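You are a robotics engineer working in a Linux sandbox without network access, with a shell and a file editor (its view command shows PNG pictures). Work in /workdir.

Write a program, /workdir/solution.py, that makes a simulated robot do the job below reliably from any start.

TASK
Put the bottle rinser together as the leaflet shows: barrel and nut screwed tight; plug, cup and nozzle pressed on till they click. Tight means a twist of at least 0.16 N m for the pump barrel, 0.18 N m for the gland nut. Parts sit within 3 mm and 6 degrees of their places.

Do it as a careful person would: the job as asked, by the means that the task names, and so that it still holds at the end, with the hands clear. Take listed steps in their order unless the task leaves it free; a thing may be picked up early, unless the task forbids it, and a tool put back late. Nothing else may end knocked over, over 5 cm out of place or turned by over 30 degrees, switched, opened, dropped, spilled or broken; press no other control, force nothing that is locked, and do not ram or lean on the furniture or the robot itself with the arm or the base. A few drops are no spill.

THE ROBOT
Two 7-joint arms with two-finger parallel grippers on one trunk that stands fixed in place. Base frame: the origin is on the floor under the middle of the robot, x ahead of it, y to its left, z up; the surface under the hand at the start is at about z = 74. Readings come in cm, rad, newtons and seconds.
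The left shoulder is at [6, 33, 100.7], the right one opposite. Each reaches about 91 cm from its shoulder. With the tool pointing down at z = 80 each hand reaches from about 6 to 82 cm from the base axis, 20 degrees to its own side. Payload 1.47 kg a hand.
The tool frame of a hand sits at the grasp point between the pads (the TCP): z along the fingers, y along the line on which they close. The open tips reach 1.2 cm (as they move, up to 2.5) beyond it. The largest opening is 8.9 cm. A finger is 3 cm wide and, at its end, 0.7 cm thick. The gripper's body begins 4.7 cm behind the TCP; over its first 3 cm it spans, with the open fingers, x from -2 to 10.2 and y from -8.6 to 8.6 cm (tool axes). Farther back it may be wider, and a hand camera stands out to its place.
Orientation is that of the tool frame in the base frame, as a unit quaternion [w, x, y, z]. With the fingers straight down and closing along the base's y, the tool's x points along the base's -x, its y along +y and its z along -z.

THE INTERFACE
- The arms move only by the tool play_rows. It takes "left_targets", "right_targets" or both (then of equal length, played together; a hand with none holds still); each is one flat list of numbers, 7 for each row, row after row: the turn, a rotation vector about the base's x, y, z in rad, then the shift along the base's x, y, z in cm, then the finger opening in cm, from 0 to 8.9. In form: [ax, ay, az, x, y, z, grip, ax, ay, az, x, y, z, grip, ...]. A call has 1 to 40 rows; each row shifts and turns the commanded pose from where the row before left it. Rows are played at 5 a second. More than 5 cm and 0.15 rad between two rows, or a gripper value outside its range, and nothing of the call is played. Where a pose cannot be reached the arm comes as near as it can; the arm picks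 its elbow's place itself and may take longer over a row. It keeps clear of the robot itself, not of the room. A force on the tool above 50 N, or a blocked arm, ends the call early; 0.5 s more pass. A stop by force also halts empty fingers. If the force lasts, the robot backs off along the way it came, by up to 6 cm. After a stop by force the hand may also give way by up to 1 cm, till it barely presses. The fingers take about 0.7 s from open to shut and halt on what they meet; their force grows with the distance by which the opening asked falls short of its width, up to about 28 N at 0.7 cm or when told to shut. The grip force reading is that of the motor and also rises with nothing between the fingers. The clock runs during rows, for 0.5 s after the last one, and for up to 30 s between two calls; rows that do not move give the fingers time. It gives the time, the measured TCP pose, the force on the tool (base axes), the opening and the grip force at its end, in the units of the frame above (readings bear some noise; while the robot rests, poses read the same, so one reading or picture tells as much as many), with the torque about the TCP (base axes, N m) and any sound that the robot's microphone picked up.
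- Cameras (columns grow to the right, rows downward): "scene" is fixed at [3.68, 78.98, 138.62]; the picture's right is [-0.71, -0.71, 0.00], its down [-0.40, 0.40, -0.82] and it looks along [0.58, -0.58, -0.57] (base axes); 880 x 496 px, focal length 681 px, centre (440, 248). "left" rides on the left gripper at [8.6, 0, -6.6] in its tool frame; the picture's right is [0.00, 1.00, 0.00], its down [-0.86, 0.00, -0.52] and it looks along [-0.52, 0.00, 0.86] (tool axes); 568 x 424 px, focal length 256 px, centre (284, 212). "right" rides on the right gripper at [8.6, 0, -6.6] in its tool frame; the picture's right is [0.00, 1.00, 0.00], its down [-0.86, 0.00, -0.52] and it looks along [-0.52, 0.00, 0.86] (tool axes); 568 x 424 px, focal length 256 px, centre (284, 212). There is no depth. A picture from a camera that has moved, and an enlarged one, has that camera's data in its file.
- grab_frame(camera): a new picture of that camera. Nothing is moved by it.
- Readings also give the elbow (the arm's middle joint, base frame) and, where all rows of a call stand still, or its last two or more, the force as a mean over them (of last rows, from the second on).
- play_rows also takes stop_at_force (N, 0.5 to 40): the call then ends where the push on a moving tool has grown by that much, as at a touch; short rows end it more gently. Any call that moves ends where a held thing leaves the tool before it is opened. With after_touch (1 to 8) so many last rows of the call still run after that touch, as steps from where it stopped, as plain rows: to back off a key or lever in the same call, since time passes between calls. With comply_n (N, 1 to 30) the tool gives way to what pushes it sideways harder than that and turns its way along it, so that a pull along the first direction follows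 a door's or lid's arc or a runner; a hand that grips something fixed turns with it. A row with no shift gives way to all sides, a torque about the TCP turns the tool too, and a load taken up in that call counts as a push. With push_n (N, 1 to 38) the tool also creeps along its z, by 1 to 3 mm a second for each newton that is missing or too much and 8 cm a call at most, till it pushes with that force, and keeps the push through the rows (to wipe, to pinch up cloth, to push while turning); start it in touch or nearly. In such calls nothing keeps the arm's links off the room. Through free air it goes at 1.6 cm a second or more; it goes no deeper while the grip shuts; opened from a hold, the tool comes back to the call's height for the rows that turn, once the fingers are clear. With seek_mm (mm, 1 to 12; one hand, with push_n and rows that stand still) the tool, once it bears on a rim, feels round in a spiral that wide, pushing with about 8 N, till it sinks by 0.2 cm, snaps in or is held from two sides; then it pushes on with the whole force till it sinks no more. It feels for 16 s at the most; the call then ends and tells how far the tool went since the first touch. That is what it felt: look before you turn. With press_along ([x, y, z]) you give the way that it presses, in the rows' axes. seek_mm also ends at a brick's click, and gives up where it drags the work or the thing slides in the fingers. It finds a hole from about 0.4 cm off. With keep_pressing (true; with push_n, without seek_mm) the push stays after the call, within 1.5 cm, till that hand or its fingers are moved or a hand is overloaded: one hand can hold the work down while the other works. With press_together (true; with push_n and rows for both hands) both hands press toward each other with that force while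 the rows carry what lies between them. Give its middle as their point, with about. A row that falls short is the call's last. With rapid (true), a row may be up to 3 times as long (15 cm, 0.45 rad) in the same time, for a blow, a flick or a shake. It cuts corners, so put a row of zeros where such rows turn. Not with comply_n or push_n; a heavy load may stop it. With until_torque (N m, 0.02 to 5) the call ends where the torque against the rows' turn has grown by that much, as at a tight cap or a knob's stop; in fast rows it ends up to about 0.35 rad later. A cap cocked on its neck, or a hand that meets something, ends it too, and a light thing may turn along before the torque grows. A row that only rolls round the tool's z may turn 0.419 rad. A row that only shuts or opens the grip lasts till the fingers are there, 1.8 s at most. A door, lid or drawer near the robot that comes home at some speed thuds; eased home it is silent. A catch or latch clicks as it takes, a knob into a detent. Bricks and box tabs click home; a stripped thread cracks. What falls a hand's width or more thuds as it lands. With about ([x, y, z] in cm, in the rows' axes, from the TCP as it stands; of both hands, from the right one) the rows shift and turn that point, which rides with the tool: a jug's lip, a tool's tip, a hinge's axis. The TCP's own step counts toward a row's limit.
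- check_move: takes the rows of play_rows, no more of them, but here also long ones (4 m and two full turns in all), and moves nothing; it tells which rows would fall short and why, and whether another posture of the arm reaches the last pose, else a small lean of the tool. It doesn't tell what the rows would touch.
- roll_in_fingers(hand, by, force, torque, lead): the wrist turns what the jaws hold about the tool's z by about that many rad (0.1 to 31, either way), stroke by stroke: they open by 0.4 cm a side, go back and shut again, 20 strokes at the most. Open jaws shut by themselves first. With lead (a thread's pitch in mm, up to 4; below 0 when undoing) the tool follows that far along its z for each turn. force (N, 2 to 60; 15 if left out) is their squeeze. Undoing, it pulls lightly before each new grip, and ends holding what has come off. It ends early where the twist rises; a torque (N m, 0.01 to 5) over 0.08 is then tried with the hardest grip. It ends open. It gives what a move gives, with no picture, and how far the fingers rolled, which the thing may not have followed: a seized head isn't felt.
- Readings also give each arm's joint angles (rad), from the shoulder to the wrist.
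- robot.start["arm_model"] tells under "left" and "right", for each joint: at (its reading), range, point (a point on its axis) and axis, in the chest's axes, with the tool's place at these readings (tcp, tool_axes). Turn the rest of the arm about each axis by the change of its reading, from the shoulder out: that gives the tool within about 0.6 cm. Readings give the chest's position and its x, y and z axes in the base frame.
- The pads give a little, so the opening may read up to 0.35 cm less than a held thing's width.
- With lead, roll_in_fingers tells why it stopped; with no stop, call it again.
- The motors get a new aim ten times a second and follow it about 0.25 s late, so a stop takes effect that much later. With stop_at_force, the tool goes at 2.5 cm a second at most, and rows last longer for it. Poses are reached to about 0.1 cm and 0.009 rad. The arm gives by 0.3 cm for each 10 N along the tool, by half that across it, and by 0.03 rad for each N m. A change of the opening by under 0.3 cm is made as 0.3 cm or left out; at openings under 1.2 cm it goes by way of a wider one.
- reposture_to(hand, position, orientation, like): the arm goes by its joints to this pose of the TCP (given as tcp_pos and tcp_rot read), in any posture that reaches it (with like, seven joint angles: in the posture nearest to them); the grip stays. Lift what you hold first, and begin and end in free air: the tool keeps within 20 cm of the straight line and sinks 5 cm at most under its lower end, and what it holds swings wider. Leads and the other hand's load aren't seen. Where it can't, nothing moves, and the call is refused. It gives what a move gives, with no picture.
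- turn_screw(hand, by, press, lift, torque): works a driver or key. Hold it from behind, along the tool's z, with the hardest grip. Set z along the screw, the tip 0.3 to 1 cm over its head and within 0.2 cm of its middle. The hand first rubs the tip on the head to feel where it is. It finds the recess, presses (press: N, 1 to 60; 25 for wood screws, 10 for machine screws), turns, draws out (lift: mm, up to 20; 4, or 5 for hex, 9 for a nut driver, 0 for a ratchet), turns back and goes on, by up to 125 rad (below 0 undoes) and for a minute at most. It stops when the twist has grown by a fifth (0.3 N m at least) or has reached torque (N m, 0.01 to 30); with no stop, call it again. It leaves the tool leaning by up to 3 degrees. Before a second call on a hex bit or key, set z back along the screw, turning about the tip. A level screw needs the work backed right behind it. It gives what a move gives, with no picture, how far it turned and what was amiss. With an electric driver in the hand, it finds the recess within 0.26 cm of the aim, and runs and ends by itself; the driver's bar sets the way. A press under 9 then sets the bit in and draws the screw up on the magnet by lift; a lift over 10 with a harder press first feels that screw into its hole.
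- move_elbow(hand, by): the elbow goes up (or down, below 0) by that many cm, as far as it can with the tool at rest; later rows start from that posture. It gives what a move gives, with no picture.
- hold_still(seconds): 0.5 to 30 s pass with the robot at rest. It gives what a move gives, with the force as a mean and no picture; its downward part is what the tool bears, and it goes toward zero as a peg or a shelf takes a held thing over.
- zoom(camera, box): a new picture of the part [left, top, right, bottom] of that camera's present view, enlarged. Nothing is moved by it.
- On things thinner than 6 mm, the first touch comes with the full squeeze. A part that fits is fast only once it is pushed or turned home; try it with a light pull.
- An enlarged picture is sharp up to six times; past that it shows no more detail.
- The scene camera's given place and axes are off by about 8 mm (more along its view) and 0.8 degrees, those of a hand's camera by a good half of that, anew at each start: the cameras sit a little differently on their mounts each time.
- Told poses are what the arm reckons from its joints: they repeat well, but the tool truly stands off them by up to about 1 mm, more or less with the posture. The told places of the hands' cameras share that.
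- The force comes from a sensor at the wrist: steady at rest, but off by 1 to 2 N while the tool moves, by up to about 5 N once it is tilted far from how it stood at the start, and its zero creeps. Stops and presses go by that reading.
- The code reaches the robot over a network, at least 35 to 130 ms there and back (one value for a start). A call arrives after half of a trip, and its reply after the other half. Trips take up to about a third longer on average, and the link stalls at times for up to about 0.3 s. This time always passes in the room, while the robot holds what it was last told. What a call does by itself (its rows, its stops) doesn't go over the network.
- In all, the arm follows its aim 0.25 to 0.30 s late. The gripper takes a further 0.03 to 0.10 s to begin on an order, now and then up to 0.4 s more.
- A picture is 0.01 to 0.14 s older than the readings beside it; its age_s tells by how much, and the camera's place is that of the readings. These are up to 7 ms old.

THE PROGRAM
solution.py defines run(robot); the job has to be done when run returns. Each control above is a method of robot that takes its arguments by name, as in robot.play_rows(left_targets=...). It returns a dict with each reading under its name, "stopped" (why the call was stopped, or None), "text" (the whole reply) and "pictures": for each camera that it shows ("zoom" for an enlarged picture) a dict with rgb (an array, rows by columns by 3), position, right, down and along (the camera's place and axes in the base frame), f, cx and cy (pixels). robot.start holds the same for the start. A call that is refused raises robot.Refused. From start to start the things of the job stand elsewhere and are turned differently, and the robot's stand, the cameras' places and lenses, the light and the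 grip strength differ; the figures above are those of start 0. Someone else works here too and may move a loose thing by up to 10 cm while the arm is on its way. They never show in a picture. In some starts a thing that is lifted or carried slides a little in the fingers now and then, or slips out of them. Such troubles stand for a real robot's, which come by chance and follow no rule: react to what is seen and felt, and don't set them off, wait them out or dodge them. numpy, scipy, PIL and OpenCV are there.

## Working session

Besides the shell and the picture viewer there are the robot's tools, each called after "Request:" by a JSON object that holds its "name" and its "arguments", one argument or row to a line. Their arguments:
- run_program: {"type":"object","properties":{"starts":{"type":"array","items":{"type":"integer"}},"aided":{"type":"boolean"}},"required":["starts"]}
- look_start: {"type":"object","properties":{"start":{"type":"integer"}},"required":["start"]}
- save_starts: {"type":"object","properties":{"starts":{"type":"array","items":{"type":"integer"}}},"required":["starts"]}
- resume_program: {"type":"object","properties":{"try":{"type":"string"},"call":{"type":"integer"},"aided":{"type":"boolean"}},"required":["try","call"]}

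Start 0 reads:
time: 0.0
left_tcp_pos: [38.28, 26.04, 110.24]
left_tcp_rot: [0.0, -0.001, 1.0, 0.0]
left_contact_force: [0.0, 0.0, 0.0]
left_torque: [0.0, 0.0, 0.0]
left_finger_gap: 8.88
left_finger_force: 0.0
left_joint angles: [1.11, -0.651, -0.606, 2.098, -0.353, 1.6, -2.545]
left_elbow: [2.29, 47.11, 126.59]
right_tcp_pos: [43.84, -14.79, 102.18]
right_tcp_rot: [0.0, 0.0, 1.0, 0.0]
right_contact_force: [0.0, 0.0, 0.0]
right_torque: [0.0, 0.0, 0.0]
right_finger_gap: 8.88
right_finger_force: 0.0
right_joint angles: [1.454, -0.328, -0.887, 2.084, -0.264, 1.279, -2.47]
right_elbow: [9.29, -39.71, 129.49]
chest position: [0.01, -0.01, 100.7]
chest axes: [[1.0, 0.0004, 0.0], [-0.0004, 1.0, 0.0], [0.0, 0.0, 1.0]]
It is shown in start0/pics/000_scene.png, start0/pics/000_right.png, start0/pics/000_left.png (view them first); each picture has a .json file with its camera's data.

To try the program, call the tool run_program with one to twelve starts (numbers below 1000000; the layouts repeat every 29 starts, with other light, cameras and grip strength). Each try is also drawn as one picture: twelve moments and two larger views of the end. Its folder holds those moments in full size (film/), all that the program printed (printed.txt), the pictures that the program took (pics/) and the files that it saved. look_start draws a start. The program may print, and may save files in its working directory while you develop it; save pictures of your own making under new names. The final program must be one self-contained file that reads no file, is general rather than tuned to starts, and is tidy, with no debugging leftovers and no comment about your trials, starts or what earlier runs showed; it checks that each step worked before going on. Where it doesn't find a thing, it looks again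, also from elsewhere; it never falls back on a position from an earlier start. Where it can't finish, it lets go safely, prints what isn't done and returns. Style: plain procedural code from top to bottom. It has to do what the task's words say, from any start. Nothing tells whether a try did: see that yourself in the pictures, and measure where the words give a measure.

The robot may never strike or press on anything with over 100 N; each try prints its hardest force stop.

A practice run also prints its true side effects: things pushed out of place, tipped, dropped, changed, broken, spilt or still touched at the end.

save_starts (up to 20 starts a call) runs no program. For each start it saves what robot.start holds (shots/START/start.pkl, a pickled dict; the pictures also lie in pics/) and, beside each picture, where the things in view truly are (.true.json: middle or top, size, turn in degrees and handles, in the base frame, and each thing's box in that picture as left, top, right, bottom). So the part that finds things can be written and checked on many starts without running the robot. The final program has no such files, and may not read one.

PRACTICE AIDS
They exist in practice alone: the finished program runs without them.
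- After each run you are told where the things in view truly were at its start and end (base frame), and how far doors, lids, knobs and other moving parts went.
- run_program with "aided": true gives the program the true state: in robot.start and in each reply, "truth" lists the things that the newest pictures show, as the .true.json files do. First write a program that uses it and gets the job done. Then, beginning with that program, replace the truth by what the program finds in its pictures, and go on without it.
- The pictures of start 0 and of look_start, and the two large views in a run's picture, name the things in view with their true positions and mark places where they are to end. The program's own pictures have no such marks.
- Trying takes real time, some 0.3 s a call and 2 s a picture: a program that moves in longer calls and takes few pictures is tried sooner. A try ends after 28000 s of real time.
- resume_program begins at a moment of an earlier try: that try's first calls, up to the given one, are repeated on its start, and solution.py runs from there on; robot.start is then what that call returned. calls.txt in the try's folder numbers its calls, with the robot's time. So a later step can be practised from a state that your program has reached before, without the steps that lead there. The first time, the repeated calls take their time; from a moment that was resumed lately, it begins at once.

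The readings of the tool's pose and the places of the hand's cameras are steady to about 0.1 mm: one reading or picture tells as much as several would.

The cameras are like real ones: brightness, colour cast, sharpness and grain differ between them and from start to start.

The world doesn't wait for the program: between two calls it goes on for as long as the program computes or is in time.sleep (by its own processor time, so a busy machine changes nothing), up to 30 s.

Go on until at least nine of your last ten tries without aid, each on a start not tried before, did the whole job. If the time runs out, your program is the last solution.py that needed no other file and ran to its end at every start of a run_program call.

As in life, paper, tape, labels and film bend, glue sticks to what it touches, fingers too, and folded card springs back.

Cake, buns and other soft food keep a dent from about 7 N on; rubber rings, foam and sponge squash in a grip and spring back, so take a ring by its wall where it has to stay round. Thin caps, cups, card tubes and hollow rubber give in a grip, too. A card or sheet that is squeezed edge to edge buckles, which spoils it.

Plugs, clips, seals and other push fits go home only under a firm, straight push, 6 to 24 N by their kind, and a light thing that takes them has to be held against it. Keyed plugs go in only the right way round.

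```bash
cd /workdir; ls -laR . | head -50; cat start0/pics/*.json; nproc; free -g; python3 -V
```

```text
.:
total 16
drwxr-xr-x  4 agent agent 4096 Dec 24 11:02 .
drwxr-xr-x 22 root  root  4096 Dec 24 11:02 ..
drwxr-xr-x  2 agent agent 4096 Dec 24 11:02 pics
drwxr-xr-x  3 agent agent 4096 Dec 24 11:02 start0

./pics:
total 8
drwxr-xr-x 2 agent agent 4096 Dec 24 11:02 .
drwxr-xr-x 4 agent agent 4096 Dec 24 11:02 ..

./start0:
total 12
drwxr-xr-x 3 agent agent 4096 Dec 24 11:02 .
drwxr-xr-x 4 agent agent 4096 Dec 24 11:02 ..
drwxr-xr-x 2 agent agent 4096 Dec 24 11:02 pics

./start0/pics:
total 1288
drwxr-xr-x 2 agent agent   4096 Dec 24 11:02 .
drwxr-xr-x 3 agent agent   4096 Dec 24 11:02 ..
-rw-r--r-- 1 agent agent    193 Jan  1  1970 000_left.json
-rw-r--r-- 1 agent agent 395641 Jan  1  1970 000_left.png
-rw-r--r-- 1 agent agent    195 Jan  1  1970 000_right.json
-rw-r--r-- 1 agent agent 327779 Jan  1  1970 000_right.png
-rw-r--r-- 1 agent agent    195 Jan  1  1970 000_scene.json
-rw-r--r-- 1 agent agent 567595 Jan  1  1970 000_scene.png
{"position": [29.68, 26.06, 116.96], "right": [-0.0012, 1.0, 0.0006], "down": [0.8549, 0.0007, 0.5188], "along": [0.5188, 0.0012, -0.8549], "f": 256.2, "cx": 284.0, "cy": 212.0, "age_s": 0.034}{"position": [35.28, -14.81, 108.79], "right": [-0.0005, 1.0, -0.0008], "down": [0.8556, 0.0009, 0.5178], "along": [0.5178, -0.0004, -0.8556], "f": 256.2, "cx": 284.0, "cy": 212.0, "age_s": 0.05}{"position": [3.68, 78.98, 138.62], "right": [-0.707, -0.7072, 0.0], "down": [-0.4023, 0.4023, -0.8224], "along": [0.5816, -0.5814, -0.5689], "f": 681.4, "cx": 440.0, "cy": 248.0, "age_s": 0.091}2
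               total        used        free      shared  buff/cache   available
Mem:               3           0           3           0           0           3
Swap:              0           0           0
Python 3.13.15
```

View /workdir/start0/pics/000_scene.png

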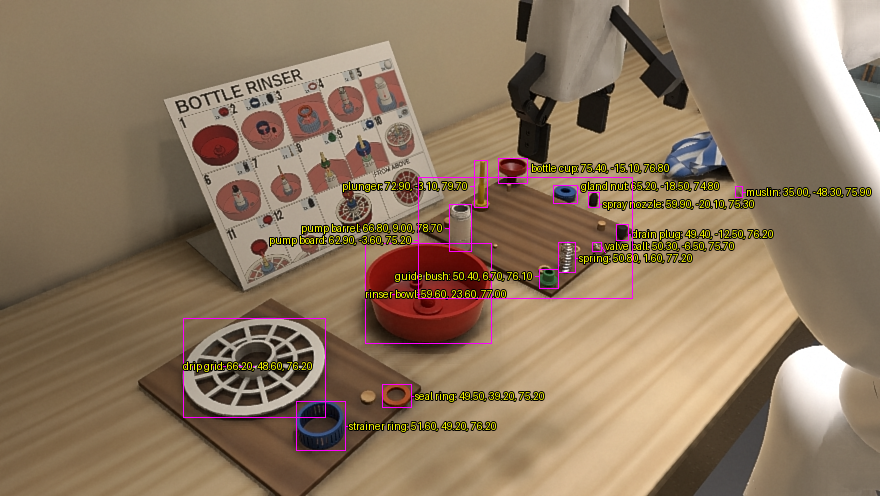

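View /workdir/start0/pics/000_right.png

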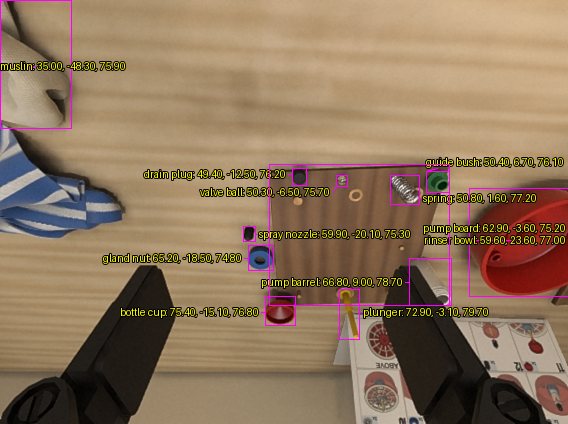

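View /workdir/start0/pics/000_left.png

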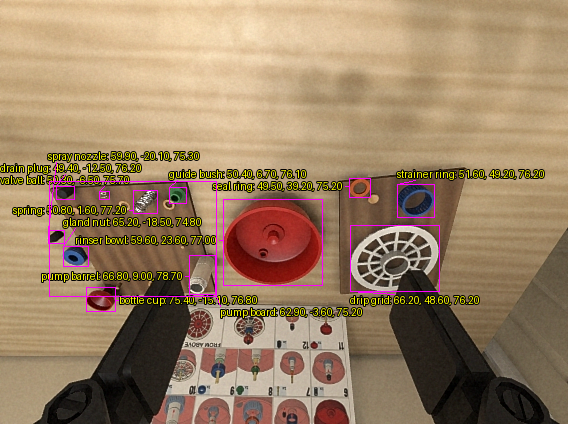

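Request:
{"name": "save_starts", "arguments": {
  "starts": [0,1,2,3,4,5,6,7,8,9,10,11,12,13,14,15,16,17,18,19]
}}

```text
shots/0: start.pkl, pics/000_scene.true.json, pics/000_right.true.json, pics/000_left.true.json
shots/1: start.pkl, pics/000_scene.true.json, pics/000_right.true.json, pics/000_left.true.json
shots/2: start.pkl, pics/000_scene.true.json, pics/000_right.true.json, pics/000_left.true.json
shots/3: start.pkl, pics/000_scene.true.json, pics/000_right.true.json, pics/000_left.true.json
shots/4: start.pkl, pics/000_scene.true.json, pics/000_right.true.json, pics/000_left.true.json
shots/5: start.pkl, pics/000_scene.true.json, pics/000_right.true.json, pics/000_left.true.json
shots/6: start.pkl, pics/000_scene.true.json, pics/000_right.true.json, pics/000_left.true.json
shots/7: start.pkl, pics/000_scene.true.json, pics/000_right.true.json, pics/000_left.true.json
shots/8: start.pkl, pics/000_scene.true.json, pics/000_right.true.json, pics/000_left.true.json
shots/9: start.pkl, pics/000_scene.true.json, pics/000_right.true.json, pics/000_left.true.json
shots/10: start.pkl, pics/000_scene.true.json, pics/000_right.true.json, pics/000_left.true.json
shots/11: start.pkl, pics/000_scene.true.json, pics/000_right.true.json, pics/000_left.true.json
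shots/12: start.pkl, pics/000_scene.true.json, pics/000_right.true.json, pics/000_left.true.json
shots/13: start.pkl, pics/000_scene.true.json, pics/000_right.true.json, pics/000_left.true.json
shots/14: start.pkl, pics/000_scene.true.json, pics/000_right.true.json, pics/000_left.true.json
shots/15: start.pkl, pics/000_scene.true.json, pics/000_right.true.json, pics/000_left.true.json
shots/16: start.pkl, pics/000_scene.true.json, pics/000_right.true.json, pics/000_left.true.json
shots/17: start.pkl, pics/000_scene.true.json, pics/000_right.true.json, pics/000_left.true.json
shots/18: start.pkl, pics/000_scene.true.json, pics/000_right.true.json, pics/000_left.true.json
shots/19: start.pkl, pics/000_scene.true.json, pics/000_right.true.json, pics/000_left.true.json
```

```bash
cd /workdir; cat > solution.py <<'EOF'
def run(robot):
    print(robot.start.keys())
    print(robot.start['text'])
    print(dir(robot))
    r = robot.zoom(camera="scene", box=[160,30,460,300])
    r = robot.zoom(camera="scene", box=[165,80,305,190])
    r = robot.zoom(camera="scene", box=[280,50,420,160])
    r = robot.zoom(camera="scene", box=[200,150,340,290])
    r = robot.zoom(camera="scene", box=[300,110,450,240])
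    r = robot.zoom(camera="scene", box=[350,230,510,350])
    r = robot.zoom(camera="scene", box=[430,140,650,300])
    r = robot.zoom(camera="scene", box=[130,290,430,490])
    print(r['text'])
    print(r.keys())
    print({k:(v if k!='rgb' else v.shape) for k,v in r['pictures']['zoom'].items()})
EOF
```

```text
(no output)
```

Request:
{"name": "run_program", "arguments": {
  "starts": [0],
  "aided": true
}}

```text
start 0: the program ran to its end; ended at 0 s after 8 calls; force stops 0; side effects: none; picture: runs/002_start0/film.png
truly, at the start (base frame, cm): rinser bowl middle [59.6, 23.6, 77.0], turned -3.0 degrees; strainer ring middle [51.6, 49.2, 76.2], turned -166.0 degrees; seal ring middle [49.5, 39.2, 75.2], turned 151.0 degrees; valve ball middle [50.3, -6.5, 75.7], turned 16.0 degrees; spring middle [50.8, 1.6, 77.2], turned 90.0 degrees; plunger middle [72.9, -3.1, 79.7], turned 92.0 degrees; guide bush middle [50.4, 6.7, 76.1], turned 131.0 degrees; drip grid middle [66.2, 48.6, 76.2], turned 96.0 degrees; drain plug middle [49.4, -12.5, 76.2], turned 104.0 degrees; pump barrel middle [66.8, 9.0, 78.7], turned -173.0 degrees; gland nut middle [65.2, -18.5, 74.8], turned -101.0 degrees; bottle cup middle [75.4, -15.1, 76.8], turned -84.0 degrees; spray nozzle middle [59.9, -20.1, 75.3], turned -49.0 degrees; pump board middle [62.9, -3.6, 75.2], turned -88.0 degrees; muslin middle [35.0, -48.3, 75.9], its own corners [[25.5, -52.3, 74.1], [29.8, -45.0, 74.1], [40.3, -45.8, 74.1], [34.4, -55.4, 74.2]], 23% lying open
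truly, at the end (base frame, cm): rinser bowl middle [59.6, 23.6, 77.0], turned -3.0 degrees; strainer ring middle [51.6, 49.2, 76.2], turned -166.0 degrees; seal ring middle [49.5, 39.2, 75.2], turned 151.0 degrees; valve ball middle [50.3, -6.5, 75.7], turned 16.0 degrees; spring middle [50.8, 1.6, 77.2], turned 90.0 degrees; plunger middle [72.9, -3.1, 79.7], turned 92.0 degrees; guide bush middle [50.4, 6.7, 76.1], turned 131.0 degrees; drip grid middle [66.2, 48.6, 76.2], turned 96.0 degrees; drain plug middle [49.4, -12.5, 76.2], turned 104.0 degrees; pump barrel middle [66.8, 9.0, 78.7], turned -173.0 degrees; gland nut middle [65.2, -18.5, 74.8], turned -101.0 degrees; bottle cup middle [75.4, -15.1, 76.8], turned -84.0 degrees; spray nozzle middle [59.9, -20.1, 75.3], turned -49.0 degrees; pump board middle [62.9, -3.6, 75.2], turned -88.0 degrees; muslin middle [35.0, -48.3, 75.9], its own corners [[25.5, -52.3, 74.1], [29.8, -45.0, 74.1], [40.3, -45.8, 74.1], [34.4, -55.4, 74.2]], 23% lying open
dict_keys(['stopped', 'text', 'time', 'left_tcp_pos', 'left_tcp_rot', 'left_contact_force', 'left_torque', 'left_finger_gap', 'left_finger_force', 'left_joint angles', 'left_elbow', 'right_tcp_pos', 'right_tcp_rot', 'right_contact_force', 'right_torque', 'right_finger_gap', 'right_finger_force', 'right_joint angles', 'right_elbow', 'chest position', 'chest axes', 'truth', 'pictures', 'arm_model'])
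time: 0.0
left_tcp_pos: [38.28, 26.04, 110.24]
left_tcp_rot: [0.0, -0.001, 1.0, 0.0]
left_contact_force: [0.0, 0.0, 0.0]
left_torque: [0.0, 0.0, 0.0]
left_finger_gap: 8.88
left_finger_force: 0.0
left_joint angles: [1.11, -0.651, -0.606, 2.098, -0.353, 1.6, -2.545]
left_elbow: [2.29, 47.11, 126.59]
right_tcp_pos: [43.84, -14.79, 102.18]
right_tcp_rot: [0.0, 0.0, 1.0, 0.0]
right_contact_force: [0.0, 0.0, 0.0]
right_torque: [0.0, 0.0, 0.0]
right_finger_gap: 8.88
right_finger_force: 0.0
right_joint angles: [1.454, -0.328, -0.887, 2.084, -0.264, 1.279, -2.47]
right_elbow: [9.29, -39.71, 129.49]
chest position: [0.01, -0.01, 100.7]
chest axes: [[1.0, 0.0004, 0.0], [-0.0004, 1.0, 0.0], [0.0, 0.0, 1.0]]
['Refused', '__class__', '__delattr__', '__dict__', '__dir__', '__doc__', '__eq__', '__firstlineno__', '__format__', '__ge__', '__getattr__', '__getattribute__', '__getstate__', '__gt__', '__hash__', '__init__', '__init_subclass__', '__le__', '__lt__', '__module__', '__ne__', '__new__', '__reduce__', '__reduce_ex__', '__repr__', '__setattr__', '__sizeof__', '__static_attributes__', '__str__', '__subclasshook__', '__weakref__', '_answer', '_n', 'start']
2.48 times; it has an f, cx and cy of its own
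dict_keys(['stopped', 'text', '2.48 times; it has an f, cx and cy of its own', 'truth', 'pictures'])
{'position': array([  3.68,  78.98, 138.62]), 'right': array([-0.707 , -0.7072,  0.    ]), 'down': array([-0.4023,  0.4023, -0.8224]), 'along': array([ 0.5816, -0.5814, -0.5689]), 'f': 1689.8, 'cx': 836.8, 'cy': -104.2, 'age_s': 0.119, 'rgb': (496, 880, 3)}
```

```bash
cd /workdir; ls -R runs | head -60; cat shots/0/pics/000_scene.true.json; python3 -c "
import pickle
s=pickle.load(open('shots/0/start.pkl','rb'))
print(s['arm_model'])
"
```

```text
runs:
002_start0

runs/002_start0:
calls.txt
film
film.png
pics
printed.txt
solution.py

runs/002_start0/film:
00_0s.png
01_0s.png
02_0s.png
03_0s.png
04_0s.png
05_0s.png
06_0s.png
07_0s.png
08_0s.png
09_0s.png
10_0s.png
11_0s.png

runs/002_start0/pics:
000_left.json
000_left.png
000_right.json
000_right.png
000_scene.json
000_scene.png
001_zoom.json
001_zoom.png
002_zoom.json
002_zoom.png
003_zoom.json
003_zoom.png
004_zoom.json
004_zoom.png
005_zoom.json
005_zoom.png
006_zoom.json
006_zoom.png
007_zoom.json
007_zoom.png
008_zoom.json
008_zoom.png
{"time_s": 0.0, "things": [{"name": "rinser bowl", "centre": [59.6, 23.6, 77.0], "size": [17.9, 17.9, 6.0], "yaw": -3.0, "tilt": 0, "foot_top_z": [74.0, 80.0], "box": [365, 243, 491, 343]}, {"name": "strainer ring", "centre": [51.6, 49.2, 76.2], "size": [5.4, 5.4, 2.4], "yaw": -166.0, "tilt": 0, "foot_top_z": [75.0, 77.4], "box": [296, 401, 345, 450]}, {"name": "seal ring", "centre": [49.5, 39.2, 75.2], "size": [3.6, 3.6, 0.5], "yaw": 151.0, "tilt": 0, "foot_top_z": [75.0, 75.5], "box": [382, 384, 411, 407]}, {"name": "valve ball", "centre": [50.3, -6.5, 75.7], "size": [1.4, 1.4, 1.4], "yaw": 16.0, "tilt": 0, "foot_top_z": [75.0, 76.4], "box": [592, 242, 601, 251]}, {"name": "spring",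 "centre": [50.8, 1.6, 77.2], "size": [2.2, 2.1, 4.5], "yaw": 90.0, "tilt": 0, "foot_top_z": [75.0, 79.5], "box": [558, 242, 575, 272]}, {"name": "plunger", "centre": [72.9, -3.1, 79.7], "size": [2.2, 2.2, 9.5], "yaw": 92.0, "tilt": 0, "foot_top_z": [75.0, 84.5], "box": [474, 160, 487, 207]}, {"name": "guide bush", "centre": [50.4, 6.7, 76.1], "size": [2.9, 2.9, 2.2], "yaw": 131.0, "tilt": 0, "foot_top_z": [75.0, 77.2], "box": [539, 269, 558, 288]}, {"name": "drip grid", "centre": [66.2, 48.6, 76.2], "size": [18.0, 18.0, 2.4], "yaw": 96.0, "tilt": 0, "foot_top_z": [75.0, 77.4], "box": [183, 318, 325, 417]}, {"name": "drain plug", "centre": [49.4, -12.5, 76.2], "size": [1.8, 1.8, 2.4], "yaw": 104.0, "tilt": 0, "foot_top_z": [75.0, 77.4], "box": [616, 224, 628, 240]}, {"name": "pump barrel", "centre": [66.8, 9.0, 78.7], "size": [3.4, 3.4, 7.5], "yaw": -173.0, "tilt": 0, "foot_top_z": [75.0, 82.5], "box": [449, 204, 471, 251]}, {"name": "gland nut", "centre": [65.2, -18.5, 74.8], "size": [4.2, 4.2, 1.6], "yaw": -101.0, "tilt": 0, "foot_top_z": [74.0, 75.6], "box": [553, 185, 577, 203]}, {"name": "bottle cup", "centre": [75.4, -15.1, 76.8], "size": [5.4, 5.1, 3.6], "yaw": -84.0, "tilt": 0, "foot_top_z": [75.0, 78.6], "box": [498, 158, 527, 183]}, {"name": "spray nozzle", "centre": [59.9, -20.1, 75.3], "size": [1.7, 1.7, 2.6], "yaw": -49.0, "tilt": 0, "foot_top_z": [74.0, 76.6], "box": [588, 192, 599, 207]}, {"name": "pump board", "centre": [62.9, -3.6, 75.2], "size": [25.0, 28.0, 2.4], "yaw": -88.0, "tilt": 0, "foot_top_z": [74.0, 76.4], "box": [418, 177, 632, 298]}, {"name": "muslin", "centre": [35.0, -48.3, 75.9], "corners": [[25.5, -52.3, 74.1], [36.1, -56.2, 74.1], [43.2, -43.3, 74.9], [38.0, -40.0, 74.1]], "top_z": 80.2, "own_corners": [[25.5, -52.3, 74.1], [29.8, -45.0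, 74.1], [40.3, -45.8, 74.1], [34.4, -55.4, 74.2]], "lies_open": 0.23, "box": [735, 186, 742, 197]}]}{'left': {'at': [1.10985, -0.65066, -0.60545, 2.09858, -0.35308, 1.60012, -2.54504], 'range': [[-3.05433, 3.05433], [-2.02458, 2.05949], [-3.05433, 3.05433], [-0.05236, 3.15905], [-3.05433, 3.05433], [-1.65806, 3.10669], [-3.05433, 3.05433]], 'point': [[6.0, 33.0, 0.0], [6.0, 33.0, 0.0], [-1.89, 48.9, 23.31], [2.31, 47.15, 25.93], [31.97, 30.27, 34.21], [31.97, 30.27, 34.21], [38.27, 26.02, 24.51]], 'axis': [[0.0, 0.0, -1.0], [0.8957, 0.4448, 0.0], [0.2694, -0.5425, -0.7957], [0.5351, 0.7713, -0.3447], [-0.8274, 0.5608, -0.0296], [0.561, 0.8278, 0.001], [-0.0007, -0.0008, 1.0]], 'slides': [False, False, False, False, False, False, False], 'tcp': [38.28, 26.03, 9.53], 'tool_axes': [[-1.0, -0.001, -0.0007], [-0.001, 1.0, 0.0008], [0.0007, 0.0008, -1.0]]}, 'right': {'at': [1.45421, -0.3283, -0.88593, 2.0841, -0.26372, 1.27985, -2.46947], 'range': [[-3.05433, 3.05433], [-2.02458, 2.05949], [-3.05433, 3.05433], [-0.05236, 3.15905], [-3.05433, 3.05433], [-1.65806, 3.10669], [-3.05433, 3.05433]], 'point': [[6.0, -33.0, 0.0], [6.0, -33.0, 0.0], [4.9, -42.38, 27.74], [9.31, -39.73, 28.81], [37.91, -19.53, 26.14], [37.91, -19.53, 26.14], [43.85, -14.8, 16.44]], 'axis': [[0.0, 0.0, 1.0], [-0.9932, 0.1163, 0.0], [-0.0375, -0.3202, 0.9466], [-0.543, 0.8018, 0.2497], [0.7492, 0.5968, -0.2871], [-0.6231, 0.7822, 0.0], [-0.0003, -0.0002, -1.0]], 'slides': [False, False, False, False, False, False, False], 'tcp': [43.84, -14.8, 1.46], 'tool_axes': [[-1.0, -0.0005, 0.0003], [-0.0005, 1.0, -0.0002], [-0.0003, -0.0002, -1.0]]}}
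```

View /workdir/runs/002_start0/pics/001_zoom.png

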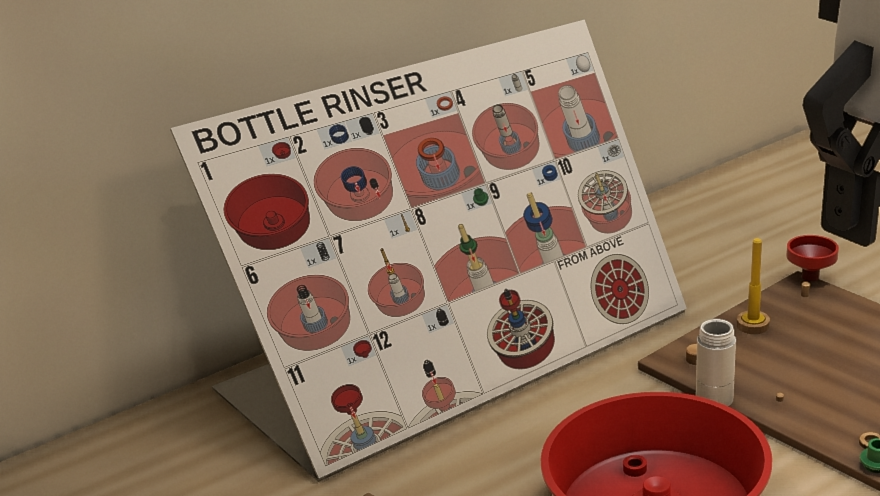

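View /workdir/runs/002_start0/pics/002_zoom.png

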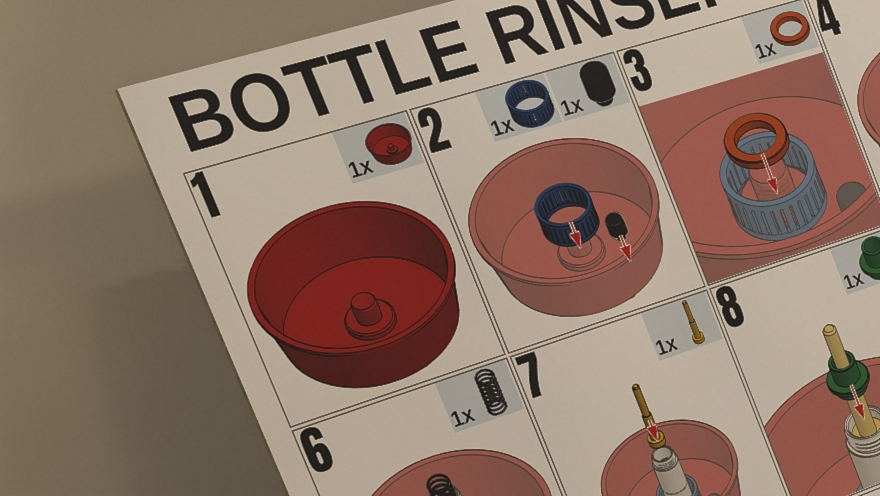

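View /workdir/runs/002_start0/pics/003_zoom.png

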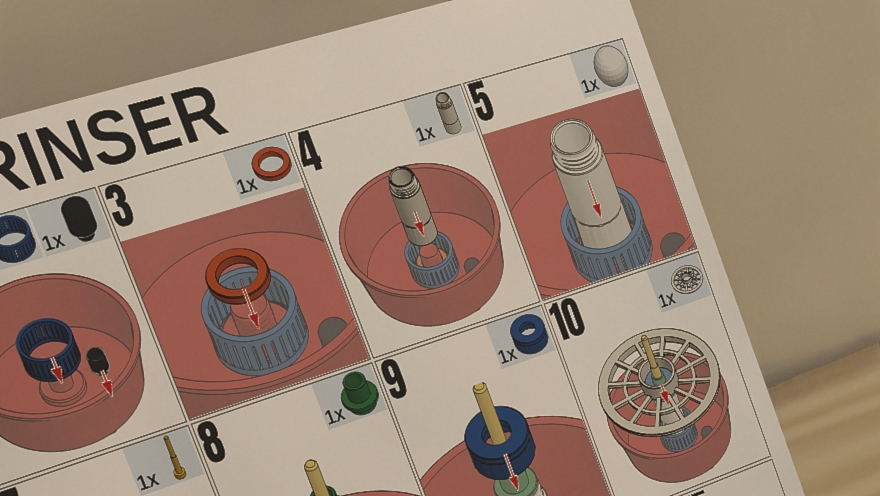

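View /workdir/runs/002_start0/pics/004_zoom.png

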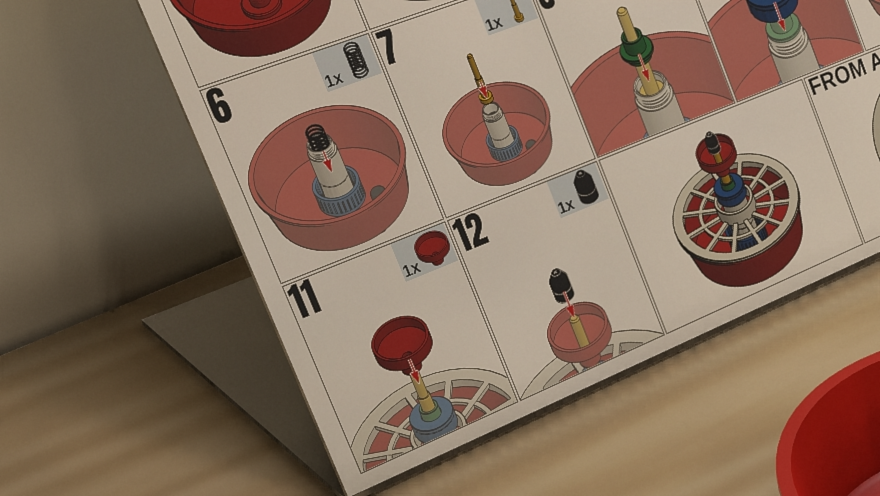

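View /workdir/runs/002_start0/pics/005_zoom.png

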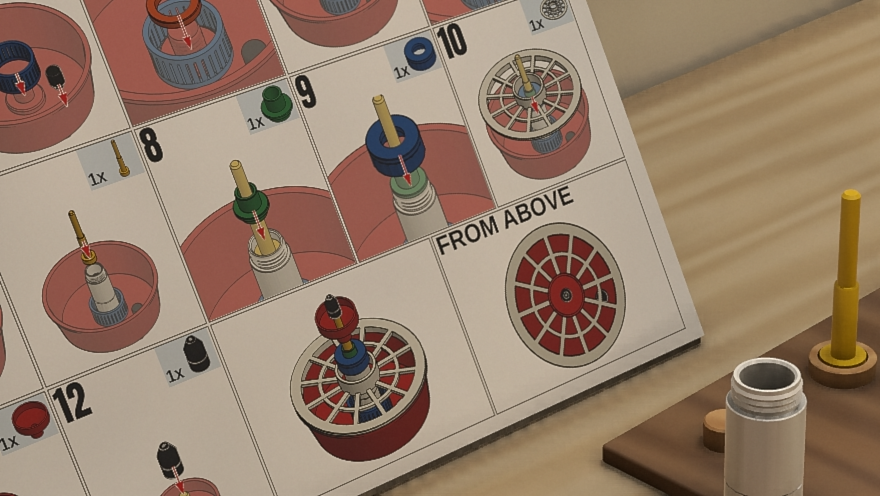

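View /workdir/runs/002_start0/pics/006_zoom.png

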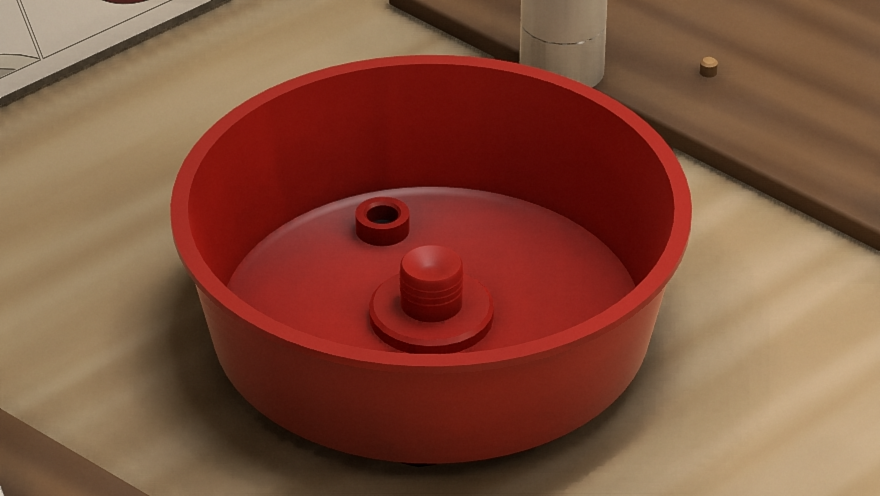

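View /workdir/runs/002_start0/pics/007_zoom.png

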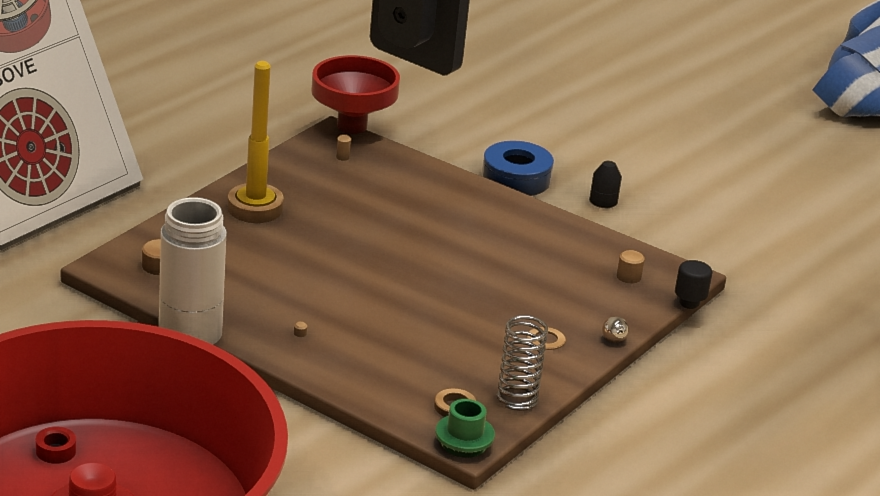

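View /workdir/runs/002_start0/pics/008_zoom.png

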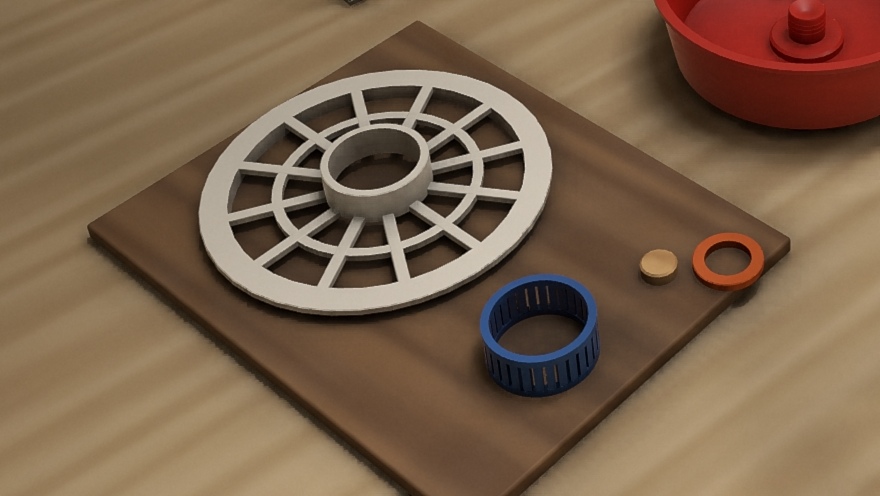

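```bash
cd /workdir; mkdir -p tmp; python3 -c "
import pickle, json, numpy as np
from PIL import Image
ims=[]
for i in range(20):
    s=pickle.load(open(f'shots/{i}/start.pkl','rb'))
    ims.append(s['pictures']['scene']['rgb'])
    T={}
    for c in ['scene','left','right']:
        for t in json.load(open(f'shots/{i}/pics/000_{c}.true.json'))['things']: T[t['name']]=t
    print(i, s['left_tcp_pos'], s['right_tcp_pos'], s['pictures']['scene']['position'], s['chest position'], ims[-1].shape)
    print('   ', '; '.join(f\"{k} {v['centre']}\" for k,v in T.items()))
for k in range(4):
    sub=ims[k*6:k*6+6]
    while len(sub)<6: sub.append(np.zeros_like(ims[0]))
    Image.fromarray(np.vstack([np.hstack(sub[j*2:j*2+2]) for j in range(3)])).save(f'tmp/m{k}.png')
"
```

```text
0 [38.28, 26.04, 110.24] [43.84, -14.79, 102.18] [  3.68  78.98 138.62] [0.01, -0.01, 100.7] (496, 880, 3)
    rinser bowl [59.6, 23.6, 77.0]; strainer ring [51.6, 49.2, 76.2]; seal ring [49.5, 39.2, 75.2]; valve ball [50.3, -6.5, 75.7]; spring [50.8, 1.6, 77.2]; plunger [72.9, -3.1, 79.7]; guide bush [50.4, 6.7, 76.1]; drip grid [66.2, 48.6, 76.2]; drain plug [49.4, -12.5, 76.2]; pump barrel [66.8, 9.0, 78.7]; gland nut [65.2, -18.5, 74.8]; bottle cup [75.4, -15.1, 76.8]; spray nozzle [59.9, -20.1, 75.3]; pump board [62.9, -3.6, 75.2]; muslin [35.0, -48.3, 75.9]
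1 [43.47, 15.91, 101.75] [36.7, -13.54, 109.79] [  5.6  -59.06 181.18] [0.0, -0.0, 100.71] (496, 880, 3)
    rinser bowl [68.4, 14.3, 77.0]; strainer ring [45.8, 46.2, 75.2]; seal ring [50.6, 35.6, 75.2]; valve ball [65.7, -5.9, 75.7]; spring [58.0, -13.6, 77.2]; plunger [73.5, -9.0, 79.7]; guide bush [60.1, -18.8, 76.1]; drip grid [64.0, 51.4, 76.2]; drain plug [59.4, -9.0, 76.2]; pump barrel [72.0, -2.8, 78.7]; gland nut [62.0, -25.3, 74.8]; bottle cup [72.8, -20.2, 76.8]; spray nozzle [57.9, -2.2, 76.3]; pump board [63.5, -9.0, 75.2]; grid board [64.0, 41.5, 74.8]
2 [50.85, 10.16, 103.41] [46.74, -28.4, 103.61] [ 15.35 -78.63 109.36] [0.03, 0.01, 100.7] (496, 880, 3)
    rinser bowl [64.0, 6.6, 77.0]; strainer ring [42.9, 37.5, 75.7]; seal ring [51.3, 28.1, 75.2]; valve ball [56.5, -10.7, 75.7]; spring [61.1, -21.4, 77.2]; plunger [73.5, -19.0, 79.7]; guide bush [53.1, -36.0, 75.1]; drip grid [63.9, 29.1, 76.2]; drain plug [46.9, -16.6, 74.9]; pump barrel [69.4, -8.3, 78.7]; gland nut [54.0, -27.9, 75.9]; bottle cup [67.4, -27.2, 76.8]; spray nozzle [65.2, -35.5, 75.3]; pump board [63.5, -19.0, 75.2]; grid board [59.4, 29.3, 74.8]
3 [42.22, 19.04, 105.31] [34.86, -17.79, 110.03] [ 38.71  75.02 149.57] [-0.01, 0.01, 100.71] (496, 880, 3)
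    rinser bowl [64.7, 12.3, 77.0]; strainer ring [48.8, 38.3, 76.0]; seal ring [55.9, 48.2, 74.9]; valve ball [64.8, -17.1, 75.7]; spring [50.9, -30.2, 76.2]; plunger [73.5, -14.0, 79.7]; guide bush [64.1, -3.4, 76.1]; drip grid [68.5, 36.5, 76.2]; drain plug [56.3, -4.6, 76.2]; pump barrel [81.0, 2.8, 75.7]; gland nut [58.3, -27.4, 75.5]; bottle cup [80.7, -22.3, 75.8]; spray nozzle [53.5, -10.7, 76.3]; grid board [64.0, 36.5, 74.8]
4 [44.1, 14.03, 102.98] [46.79, -33.9, 102.2] [  1.57  96.85 169.12] [0.01, 0.01, 100.71] (496, 880, 3)
    rinser bowl [55.1, 4.3, 77.0]; strainer ring [48.4, 43.9, 75.7]; seal ring [50.4, 27.1, 75.2]; valve ball [50.2, -26.1, 75.7]; spring [50.6, -19.9, 77.2]; plunger [73.3, -19.8, 79.7]; guide bush [59.1, -8.9, 76.1]; drip grid [68.5, 31.5, 76.2]; drain plug [61.4, -14.9, 76.2]; pump barrel [76.1, -7.9, 78.7]; gland nut [56.9, -27.4, 75.8]; bottle cup [74.5, -30.8, 76.8]; spray nozzle [54.3, -16.2, 76.3]; pump board [63.3, -19.9, 75.2]; grid board [64.0, 31.5, 74.8]; muslin [35.0, -63.3, 75.9]
5 [36.87, 13.19, 108.57] [43.65, -15.52, 106.4] [ 22.35  73.82 155.21] [0.01, -0.01, 100.7] (496, 880, 3)
    rinser bowl [64.8, 18.3, 77.0]; strainer ring [46.9, 55.0, 75.2]; seal ring [55.5, 40.1, 75.2]; valve ball [50.3, -13.2, 75.7]; spring [58.8, -2.0, 77.2]; plunger [74.1, -8.7, 79.7]; guide bush [61.2, -9.4, 76.1]; drip grid [68.5, 42.5, 76.2]; drain plug [55.1, -10.4, 76.2]; pump barrel [52.1, 9.8, 75.7]; gland nut [64.2, -17.2, 75.8]; bottle cup [68.9, 0.6, 76.8]; spray nozzle [63.8, -23.7, 75.3]; pump board [64.1, -8.7, 75.2]
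6 [45.68, 7.44, 99.69] [41.21, -21.07, 105.01] [ 43.91 -49.59 161.42] [0.02, -0.02, 100.7] (496, 880, 3)
    rinser bowl [71.9, 7.5, 77.0]; strainer ring [54.4, 40.9, 76.2]; seal ring [67.4, 20.8, 74.9]; valve ball [63.1, -30.7, 75.7]; spring [58.7, -14.8, 77.2]; plunger [78.7, -19.6, 79.7]; guide bush [69.2, -14.8, 76.1]; drip grid [71.4, 36.6, 76.2]; drain plug [63.2, -26.9, 76.2]; pump barrel [65.6, -2.6, 75.7]; gland nut [54.7, -8.9, 75.6]; bottle cup [76.3, -29.2, 76.8]; spray nozzle [59.8, -23.1, 76.3]; pump board [68.7, -19.1, 75.2]; grid board [67.4, 33.0, 74.8]
7 [41.93, 19.59, 106.46] [43.36, -16.19, 99.38] [ 44.69  65.94 163.63] [0.0, 0.02, 100.71] (496, 880, 3)
    rinser bowl [66.4, 16.5, 77.0]; strainer ring [50.1, 39.9, 75.2]; seal ring [62.7, 30.5, 75.0]; valve ball [56.6, -1.4, 75.7]; spring [65.9, -25.0, 76.2]; plunger [78.5, -9.0, 79.7]; guide bush [53.4, -18.8, 75.5]; drip grid [69.6, 45.2, 76.2]; drain plug [61.8, -12.5, 76.2]; pump barrel [75.9, 0.1, 78.7]; gland nut [65.9, 0.1, 75.8]; bottle cup [76.4, -17.5, 76.8]; spray nozzle [63.4, -7.2, 76.3]; pump board [68.5, -9.0, 75.2]; muslin [40.0, -53.3, 75.9]
8 [40.35, 22.71, 106.43] [42.54, -18.21, 100.69] [  9.96  79.03 139.79] [0.01, 0.0, 100.71] (496, 880, 3)
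    rinser bowl [69.0, 19.4, 77.0]; strainer ring [43.5, 51.3, 75.2]; seal ring [48.7, 43.3, 74.9]; valve ball [50.7, -10.4, 75.7]; spring [47.2, 6.2, 75.0]; plunger [73.5, -4.0, 79.7]; guide bush [53.0, -19.0, 75.1]; drip grid [64.1, 42.6, 76.2]; drain plug [59.3, 6.7, 76.2]; pump barrel [68.9, 4.8, 78.7]; gland nut [57.5, 1.0, 75.8]; bottle cup [66.5, -14.2, 76.8]; spray nozzle [64.9, -4.6, 76.3]; pump board [63.5, -4.0, 75.2]; muslin [35.0, -48.3, 75.9]; blue glass cloth [52.6, -50.7, 76.0]
9 [40.33, 22.7, 107.89] [42.37, -18.65, 102.44] [ 31.75  26.69 182.76] [-0.0, -0.01, 100.7] (496, 880, 3)
    rinser bowl [65.2, 21.9, 77.0]; strainer ring [53.9, 58.1, 76.2]; seal ring [48.6, 39.9, 75.0]; valve ball [53.2, 0.8, 75.7]; spring [63.7, -14.9, 77.2]; plunger [73.5, -4.0, 79.7]; guide bush [58.7, 3.2, 76.1]; drip grid [67.7, 48.2, 76.2]; drain plug [49.9, -3.5, 76.2]; pump barrel [70.7, 1.9, 78.7]; gland nut [53.4, -19.8, 74.8]; bottle cup [70.3, -20.1, 75.8]; spray nozzle [60.2, -19.7, 75.3]; pump board [63.5, -4.0, 75.2]; muslin [35.0, -48.3, 75.9]; blue glass cloth [52.6, -50.7, 76.0]
10 [38.36, 7.78, 108.44] [38.45, -25.79, 108.68] [ 40.61 -71.3  140.07] [0.0, -0.0, 100.69] (496, 880, 3)
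    rinser bowl [62.5, 6.7, 77.0]; strainer ring [44.9, 36.3, 75.2]; seal ring [53.2, 26.5, 75.2]; valve ball [60.2, -35.5, 74.7]; spring [59.2, -9.4, 77.2]; plunger [73.5, -19.0, 79.7]; guide bush [58.7, -16.8, 76.1]; drip grid [68.5, 31.5, 76.2]; drain plug [52.7, -18.8, 76.3]; pump barrel [77.0, -8.4, 78.7]; gland nut [65.8, -32.2, 75.6]; bottle cup [77.2, -28.6, 76.8]; spray nozzle [62.4, -22.4, 76.3]; pump board [63.5, -19.0, 75.2]
11 [42.24, 18.98, 101.02] [48.58, -24.39, 99.87] [ 17.74  87.22 137.55] [0.0, -0.01, 100.7] (496, 880, 3)
    rinser bowl [70.8, 19.0, 77.0]; strainer ring [53.4, 52.1, 76.1]; seal ring [64.4, 37.7, 75.2]; valve ball [57.2, -15.3, 75.7]; spring [63.7, -9.8, 77.2]; plunger [78.6, -9.2, 79.7]; guide bush [68.7, -4.7, 76.1]; drip grid [72.9, 52.9, 76.2]; drain plug [62.3, -2.4, 76.2]; pump barrel [62.7, 8.4, 75.7]; gland nut [55.9, -23.8, 74.8]; bottle cup [80.4, -3.0, 76.8]; spray nozzle [67.8, -20.2, 76.3]; pump board [68.6, -8.9, 75.2]; muslin [40.0, -53.3, 75.9]; blue glass cloth [57.6, -55.7, 76.0]
12 [42.94, 17.25, 105.3] [56.37, -28.08, 99.44] [ 13.32 -44.36 147.28] [0.01, 0.01, 100.7] (496, 880, 3)
    rinser bowl [56.5, 17.7, 77.0]; strainer ring [48.5, 52.7, 75.8]; seal ring [55.3, 32.5, 75.2]; valve ball [59.4, -10.7, 75.7]; spring [47.0, -11.0, 75.0]; plunger [73.5, -9.0, 79.7]; guide bush [65.6, -6.1, 76.1]; drip grid [68.0, 48.9, 76.2]; drain plug [54.6, -5.1, 76.2]; pump barrel [72.7, -4.3, 78.7]; gland nut [61.2, -19.4, 75.8]; bottle cup [78.5, -18.2, 75.8]; spray nozzle [51.3, -16.7, 76.3]; pump board [63.5, -9.0, 75.2]; blue glass cloth [52.6, -55.7, 76.0]; muslin [35.0, -53.3, 75.9]
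13 [38.48, 7.22, 107.45] [38.84, -25.1, 108.65] [  1.74  72.8  138.81] [-0.02, 0.01, 100.71] (496, 880, 3)
    rinser bowl [68.7, 8.0, 77.0]; strainer ring [50.5, 42.4, 75.9]; seal ring [49.7, 25.3, 75.2]; valve ball [55.4, -26.3, 75.7]; spring [54.2, -23.0, 77.2]; plunger [73.5, -19.0, 79.7]; guide bush [65.5, -13.5, 76.1]; drip grid [68.6, 40.3, 76.2]; drain plug [55.2, -10.8, 76.2]; pump barrel [67.8, -25.4, 78.7]; gland nut [65.5, -32.1, 75.6]; bottle cup [79.1, -32.8, 75.8]; spray nozzle [59.9, -8.1, 76.3]; pump board [63.5, -19.0, 75.2]
14 [37.08, 12.49, 108.05] [53.75, -22.75, 99.38] [ 17.9   74.16 149.42] [0.01, -0.01, 100.7] (496, 880, 3)
    rinser bowl [65.8, 18.3, 77.0]; strainer ring [55.2, 53.9, 76.0]; seal ring [64.9, 35.0, 75.2]; valve ball [60.8, -18.1, 75.7]; spring [69.7, 2.2, 77.2]; plunger [78.5, -9.0, 79.7]; guide bush [60.2, -13.3, 76.1]; drip grid [75.8, 52.0, 76.2]; drain plug [64.7, -6.7, 76.2]; pump barrel [63.5, 3.3, 78.7]; gland nut [53.9, -15.3, 75.6]; bottle cup [75.5, 1.8, 76.8]; spray nozzle [62.9, -22.8, 75.3]; pump board [68.5, -9.0, 75.2]; blue glass cloth [57.6, -55.7, 76.0]; muslin [40.0, -53.3, 75.9]
15 [42.53, 18.19, 103.96] [43.62, -15.45, 106.05] [ 24.28 -82.06 159.09] [-0.01, 0.0, 100.69] (496, 880, 3)
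    rinser bowl [72.3, 17.0, 77.0]; strainer ring [53.7, 48.6, 76.2]; seal ring [54.0, 38.3, 75.2]; valve ball [67.3, -9.1, 75.7]; spring [61.9, -9.9, 77.2]; plunger [78.5, -9.0, 79.7]; guide bush [64.6, -22.7, 75.5]; drip grid [71.5, 40.5, 76.2]; drain plug [57.2, -13.1, 76.2]; pump barrel [73.0, -7.9, 78.7]; gland nut [69.0, -15.0, 75.8]; bottle cup [75.0, 1.8, 76.8]; spray nozzle [62.4, -1.5, 76.3]; pump board [68.5, -9.0, 75.2]; grid board [67.0, 40.7, 74.8]
16 [44.85, 11.44, 102.13] [43.6, -24.41, 99.95] [ 26.99  82.74 156.8 ] [0.0, -0.0, 100.69] (496, 880, 3)
    rinser bowl [61.5, 18.3, 77.0]; strainer ring [47.1, 50.1, 75.7]; seal ring [50.6, 35.4, 75.2]; valve ball [52.2, -23.9, 74.7]; spring [59.9, -2.7, 77.2]; plunger [73.5, -9.0, 79.7]; guide bush [58.3, -23.3, 75.1]; drip grid [68.9, 50.5, 76.2]; drain plug [58.1, -11.8, 76.2]; pump barrel [70.4, 7.5, 75.7]; gland nut [57.2, 1.9, 75.8]; bottle cup [68.1, -12.8, 76.8]; spray nozzle [57.3, -16.2, 76.3]; pump board [63.5, -9.0, 75.2]; muslin [35.0, -53.3, 75.9]; blue glass cloth [52.6, -55.7, 76.0]
17 [38.94, 4.39, 108.76] [44.17, -30.01, 103.97] [ 25.69  67.4  153.96] [0.0, -0.0, 100.7] (496, 880, 3)
    rinser bowl [63.3, 7.9, 77.0]; strainer ring [48.8, 37.2, 76.2]; seal ring [52.4, 21.9, 75.2]; valve ball [50.1, -20.6, 75.7]; spring [56.5, -23.8, 77.2]; plunger [74.0, -18.7, 79.7]; guide bush [51.9, -28.0, 76.1]; drip grid [68.0, 32.7, 76.2]; drain plug [52.3, -34.1, 75.2]; pump barrel [55.4, -1.8, 75.7]; gland nut [64.4, -33.6, 74.8]; bottle cup [80.9, -30.8, 75.8]; spray nozzle [58.8, -29.7, 76.3]; pump board [64.0, -18.5, 75.2]; muslin [35.0, -63.3, 75.9]
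18 [38.57, 6.62, 109.49] [47.46, -29.66, 103.36] [ 29.69  60.33 158.49] [0.01, -0.01, 100.7] (496, 880, 3)
    rinser bowl [63.0, 2.8, 77.0]; strainer ring [43.0, 32.8, 75.2]; seal ring [48.8, 19.9, 75.2]; valve ball [53.6, -26.7, 75.7]; spring [56.3, -37.5, 76.2]; plunger [72.9, -24.2, 79.7]; guide bush [49.9, -30.5, 76.1]; drip grid [65.9, 30.2, 76.2]; drain plug [64.1, -23.3, 76.2]; pump barrel [67.1, -18.6, 78.7]; gland nut [63.2, -38.4, 75.3]; bottle cup [75.0, -35.7, 76.8]; spray nozzle [59.0, -21.8, 76.3]; pump board [62.9, -23.8, 75.2]
19 [36.66, 13.84, 109.6] [35.63, -16.21, 109.78] [  4.77  77.13 136.63] [0.0, 0.02, 100.71] (496, 880, 3)
    rinser bowl [56.7, 16.5, 77.0]; strainer ring [48.6, 55.0, 75.2]; seal ring [53.9, 33.8, 75.2]; valve ball [61.5, -14.2, 75.7]; spring [64.0, -25.9, 76.2]; plunger [73.5, -9.0, 79.7]; guide bush [58.1, -10.2, 76.1]; drip grid [68.5, 41.5, 76.2]; drain plug [60.3, -24.6, 75.2]; pump barrel [71.6, -4.5, 78.7]; gland nut [55.9, -2.9, 75.8]; bottle cup [76.5, -18.2, 76.8]; spray nozzle [56.5, -18.7, 76.3]
```

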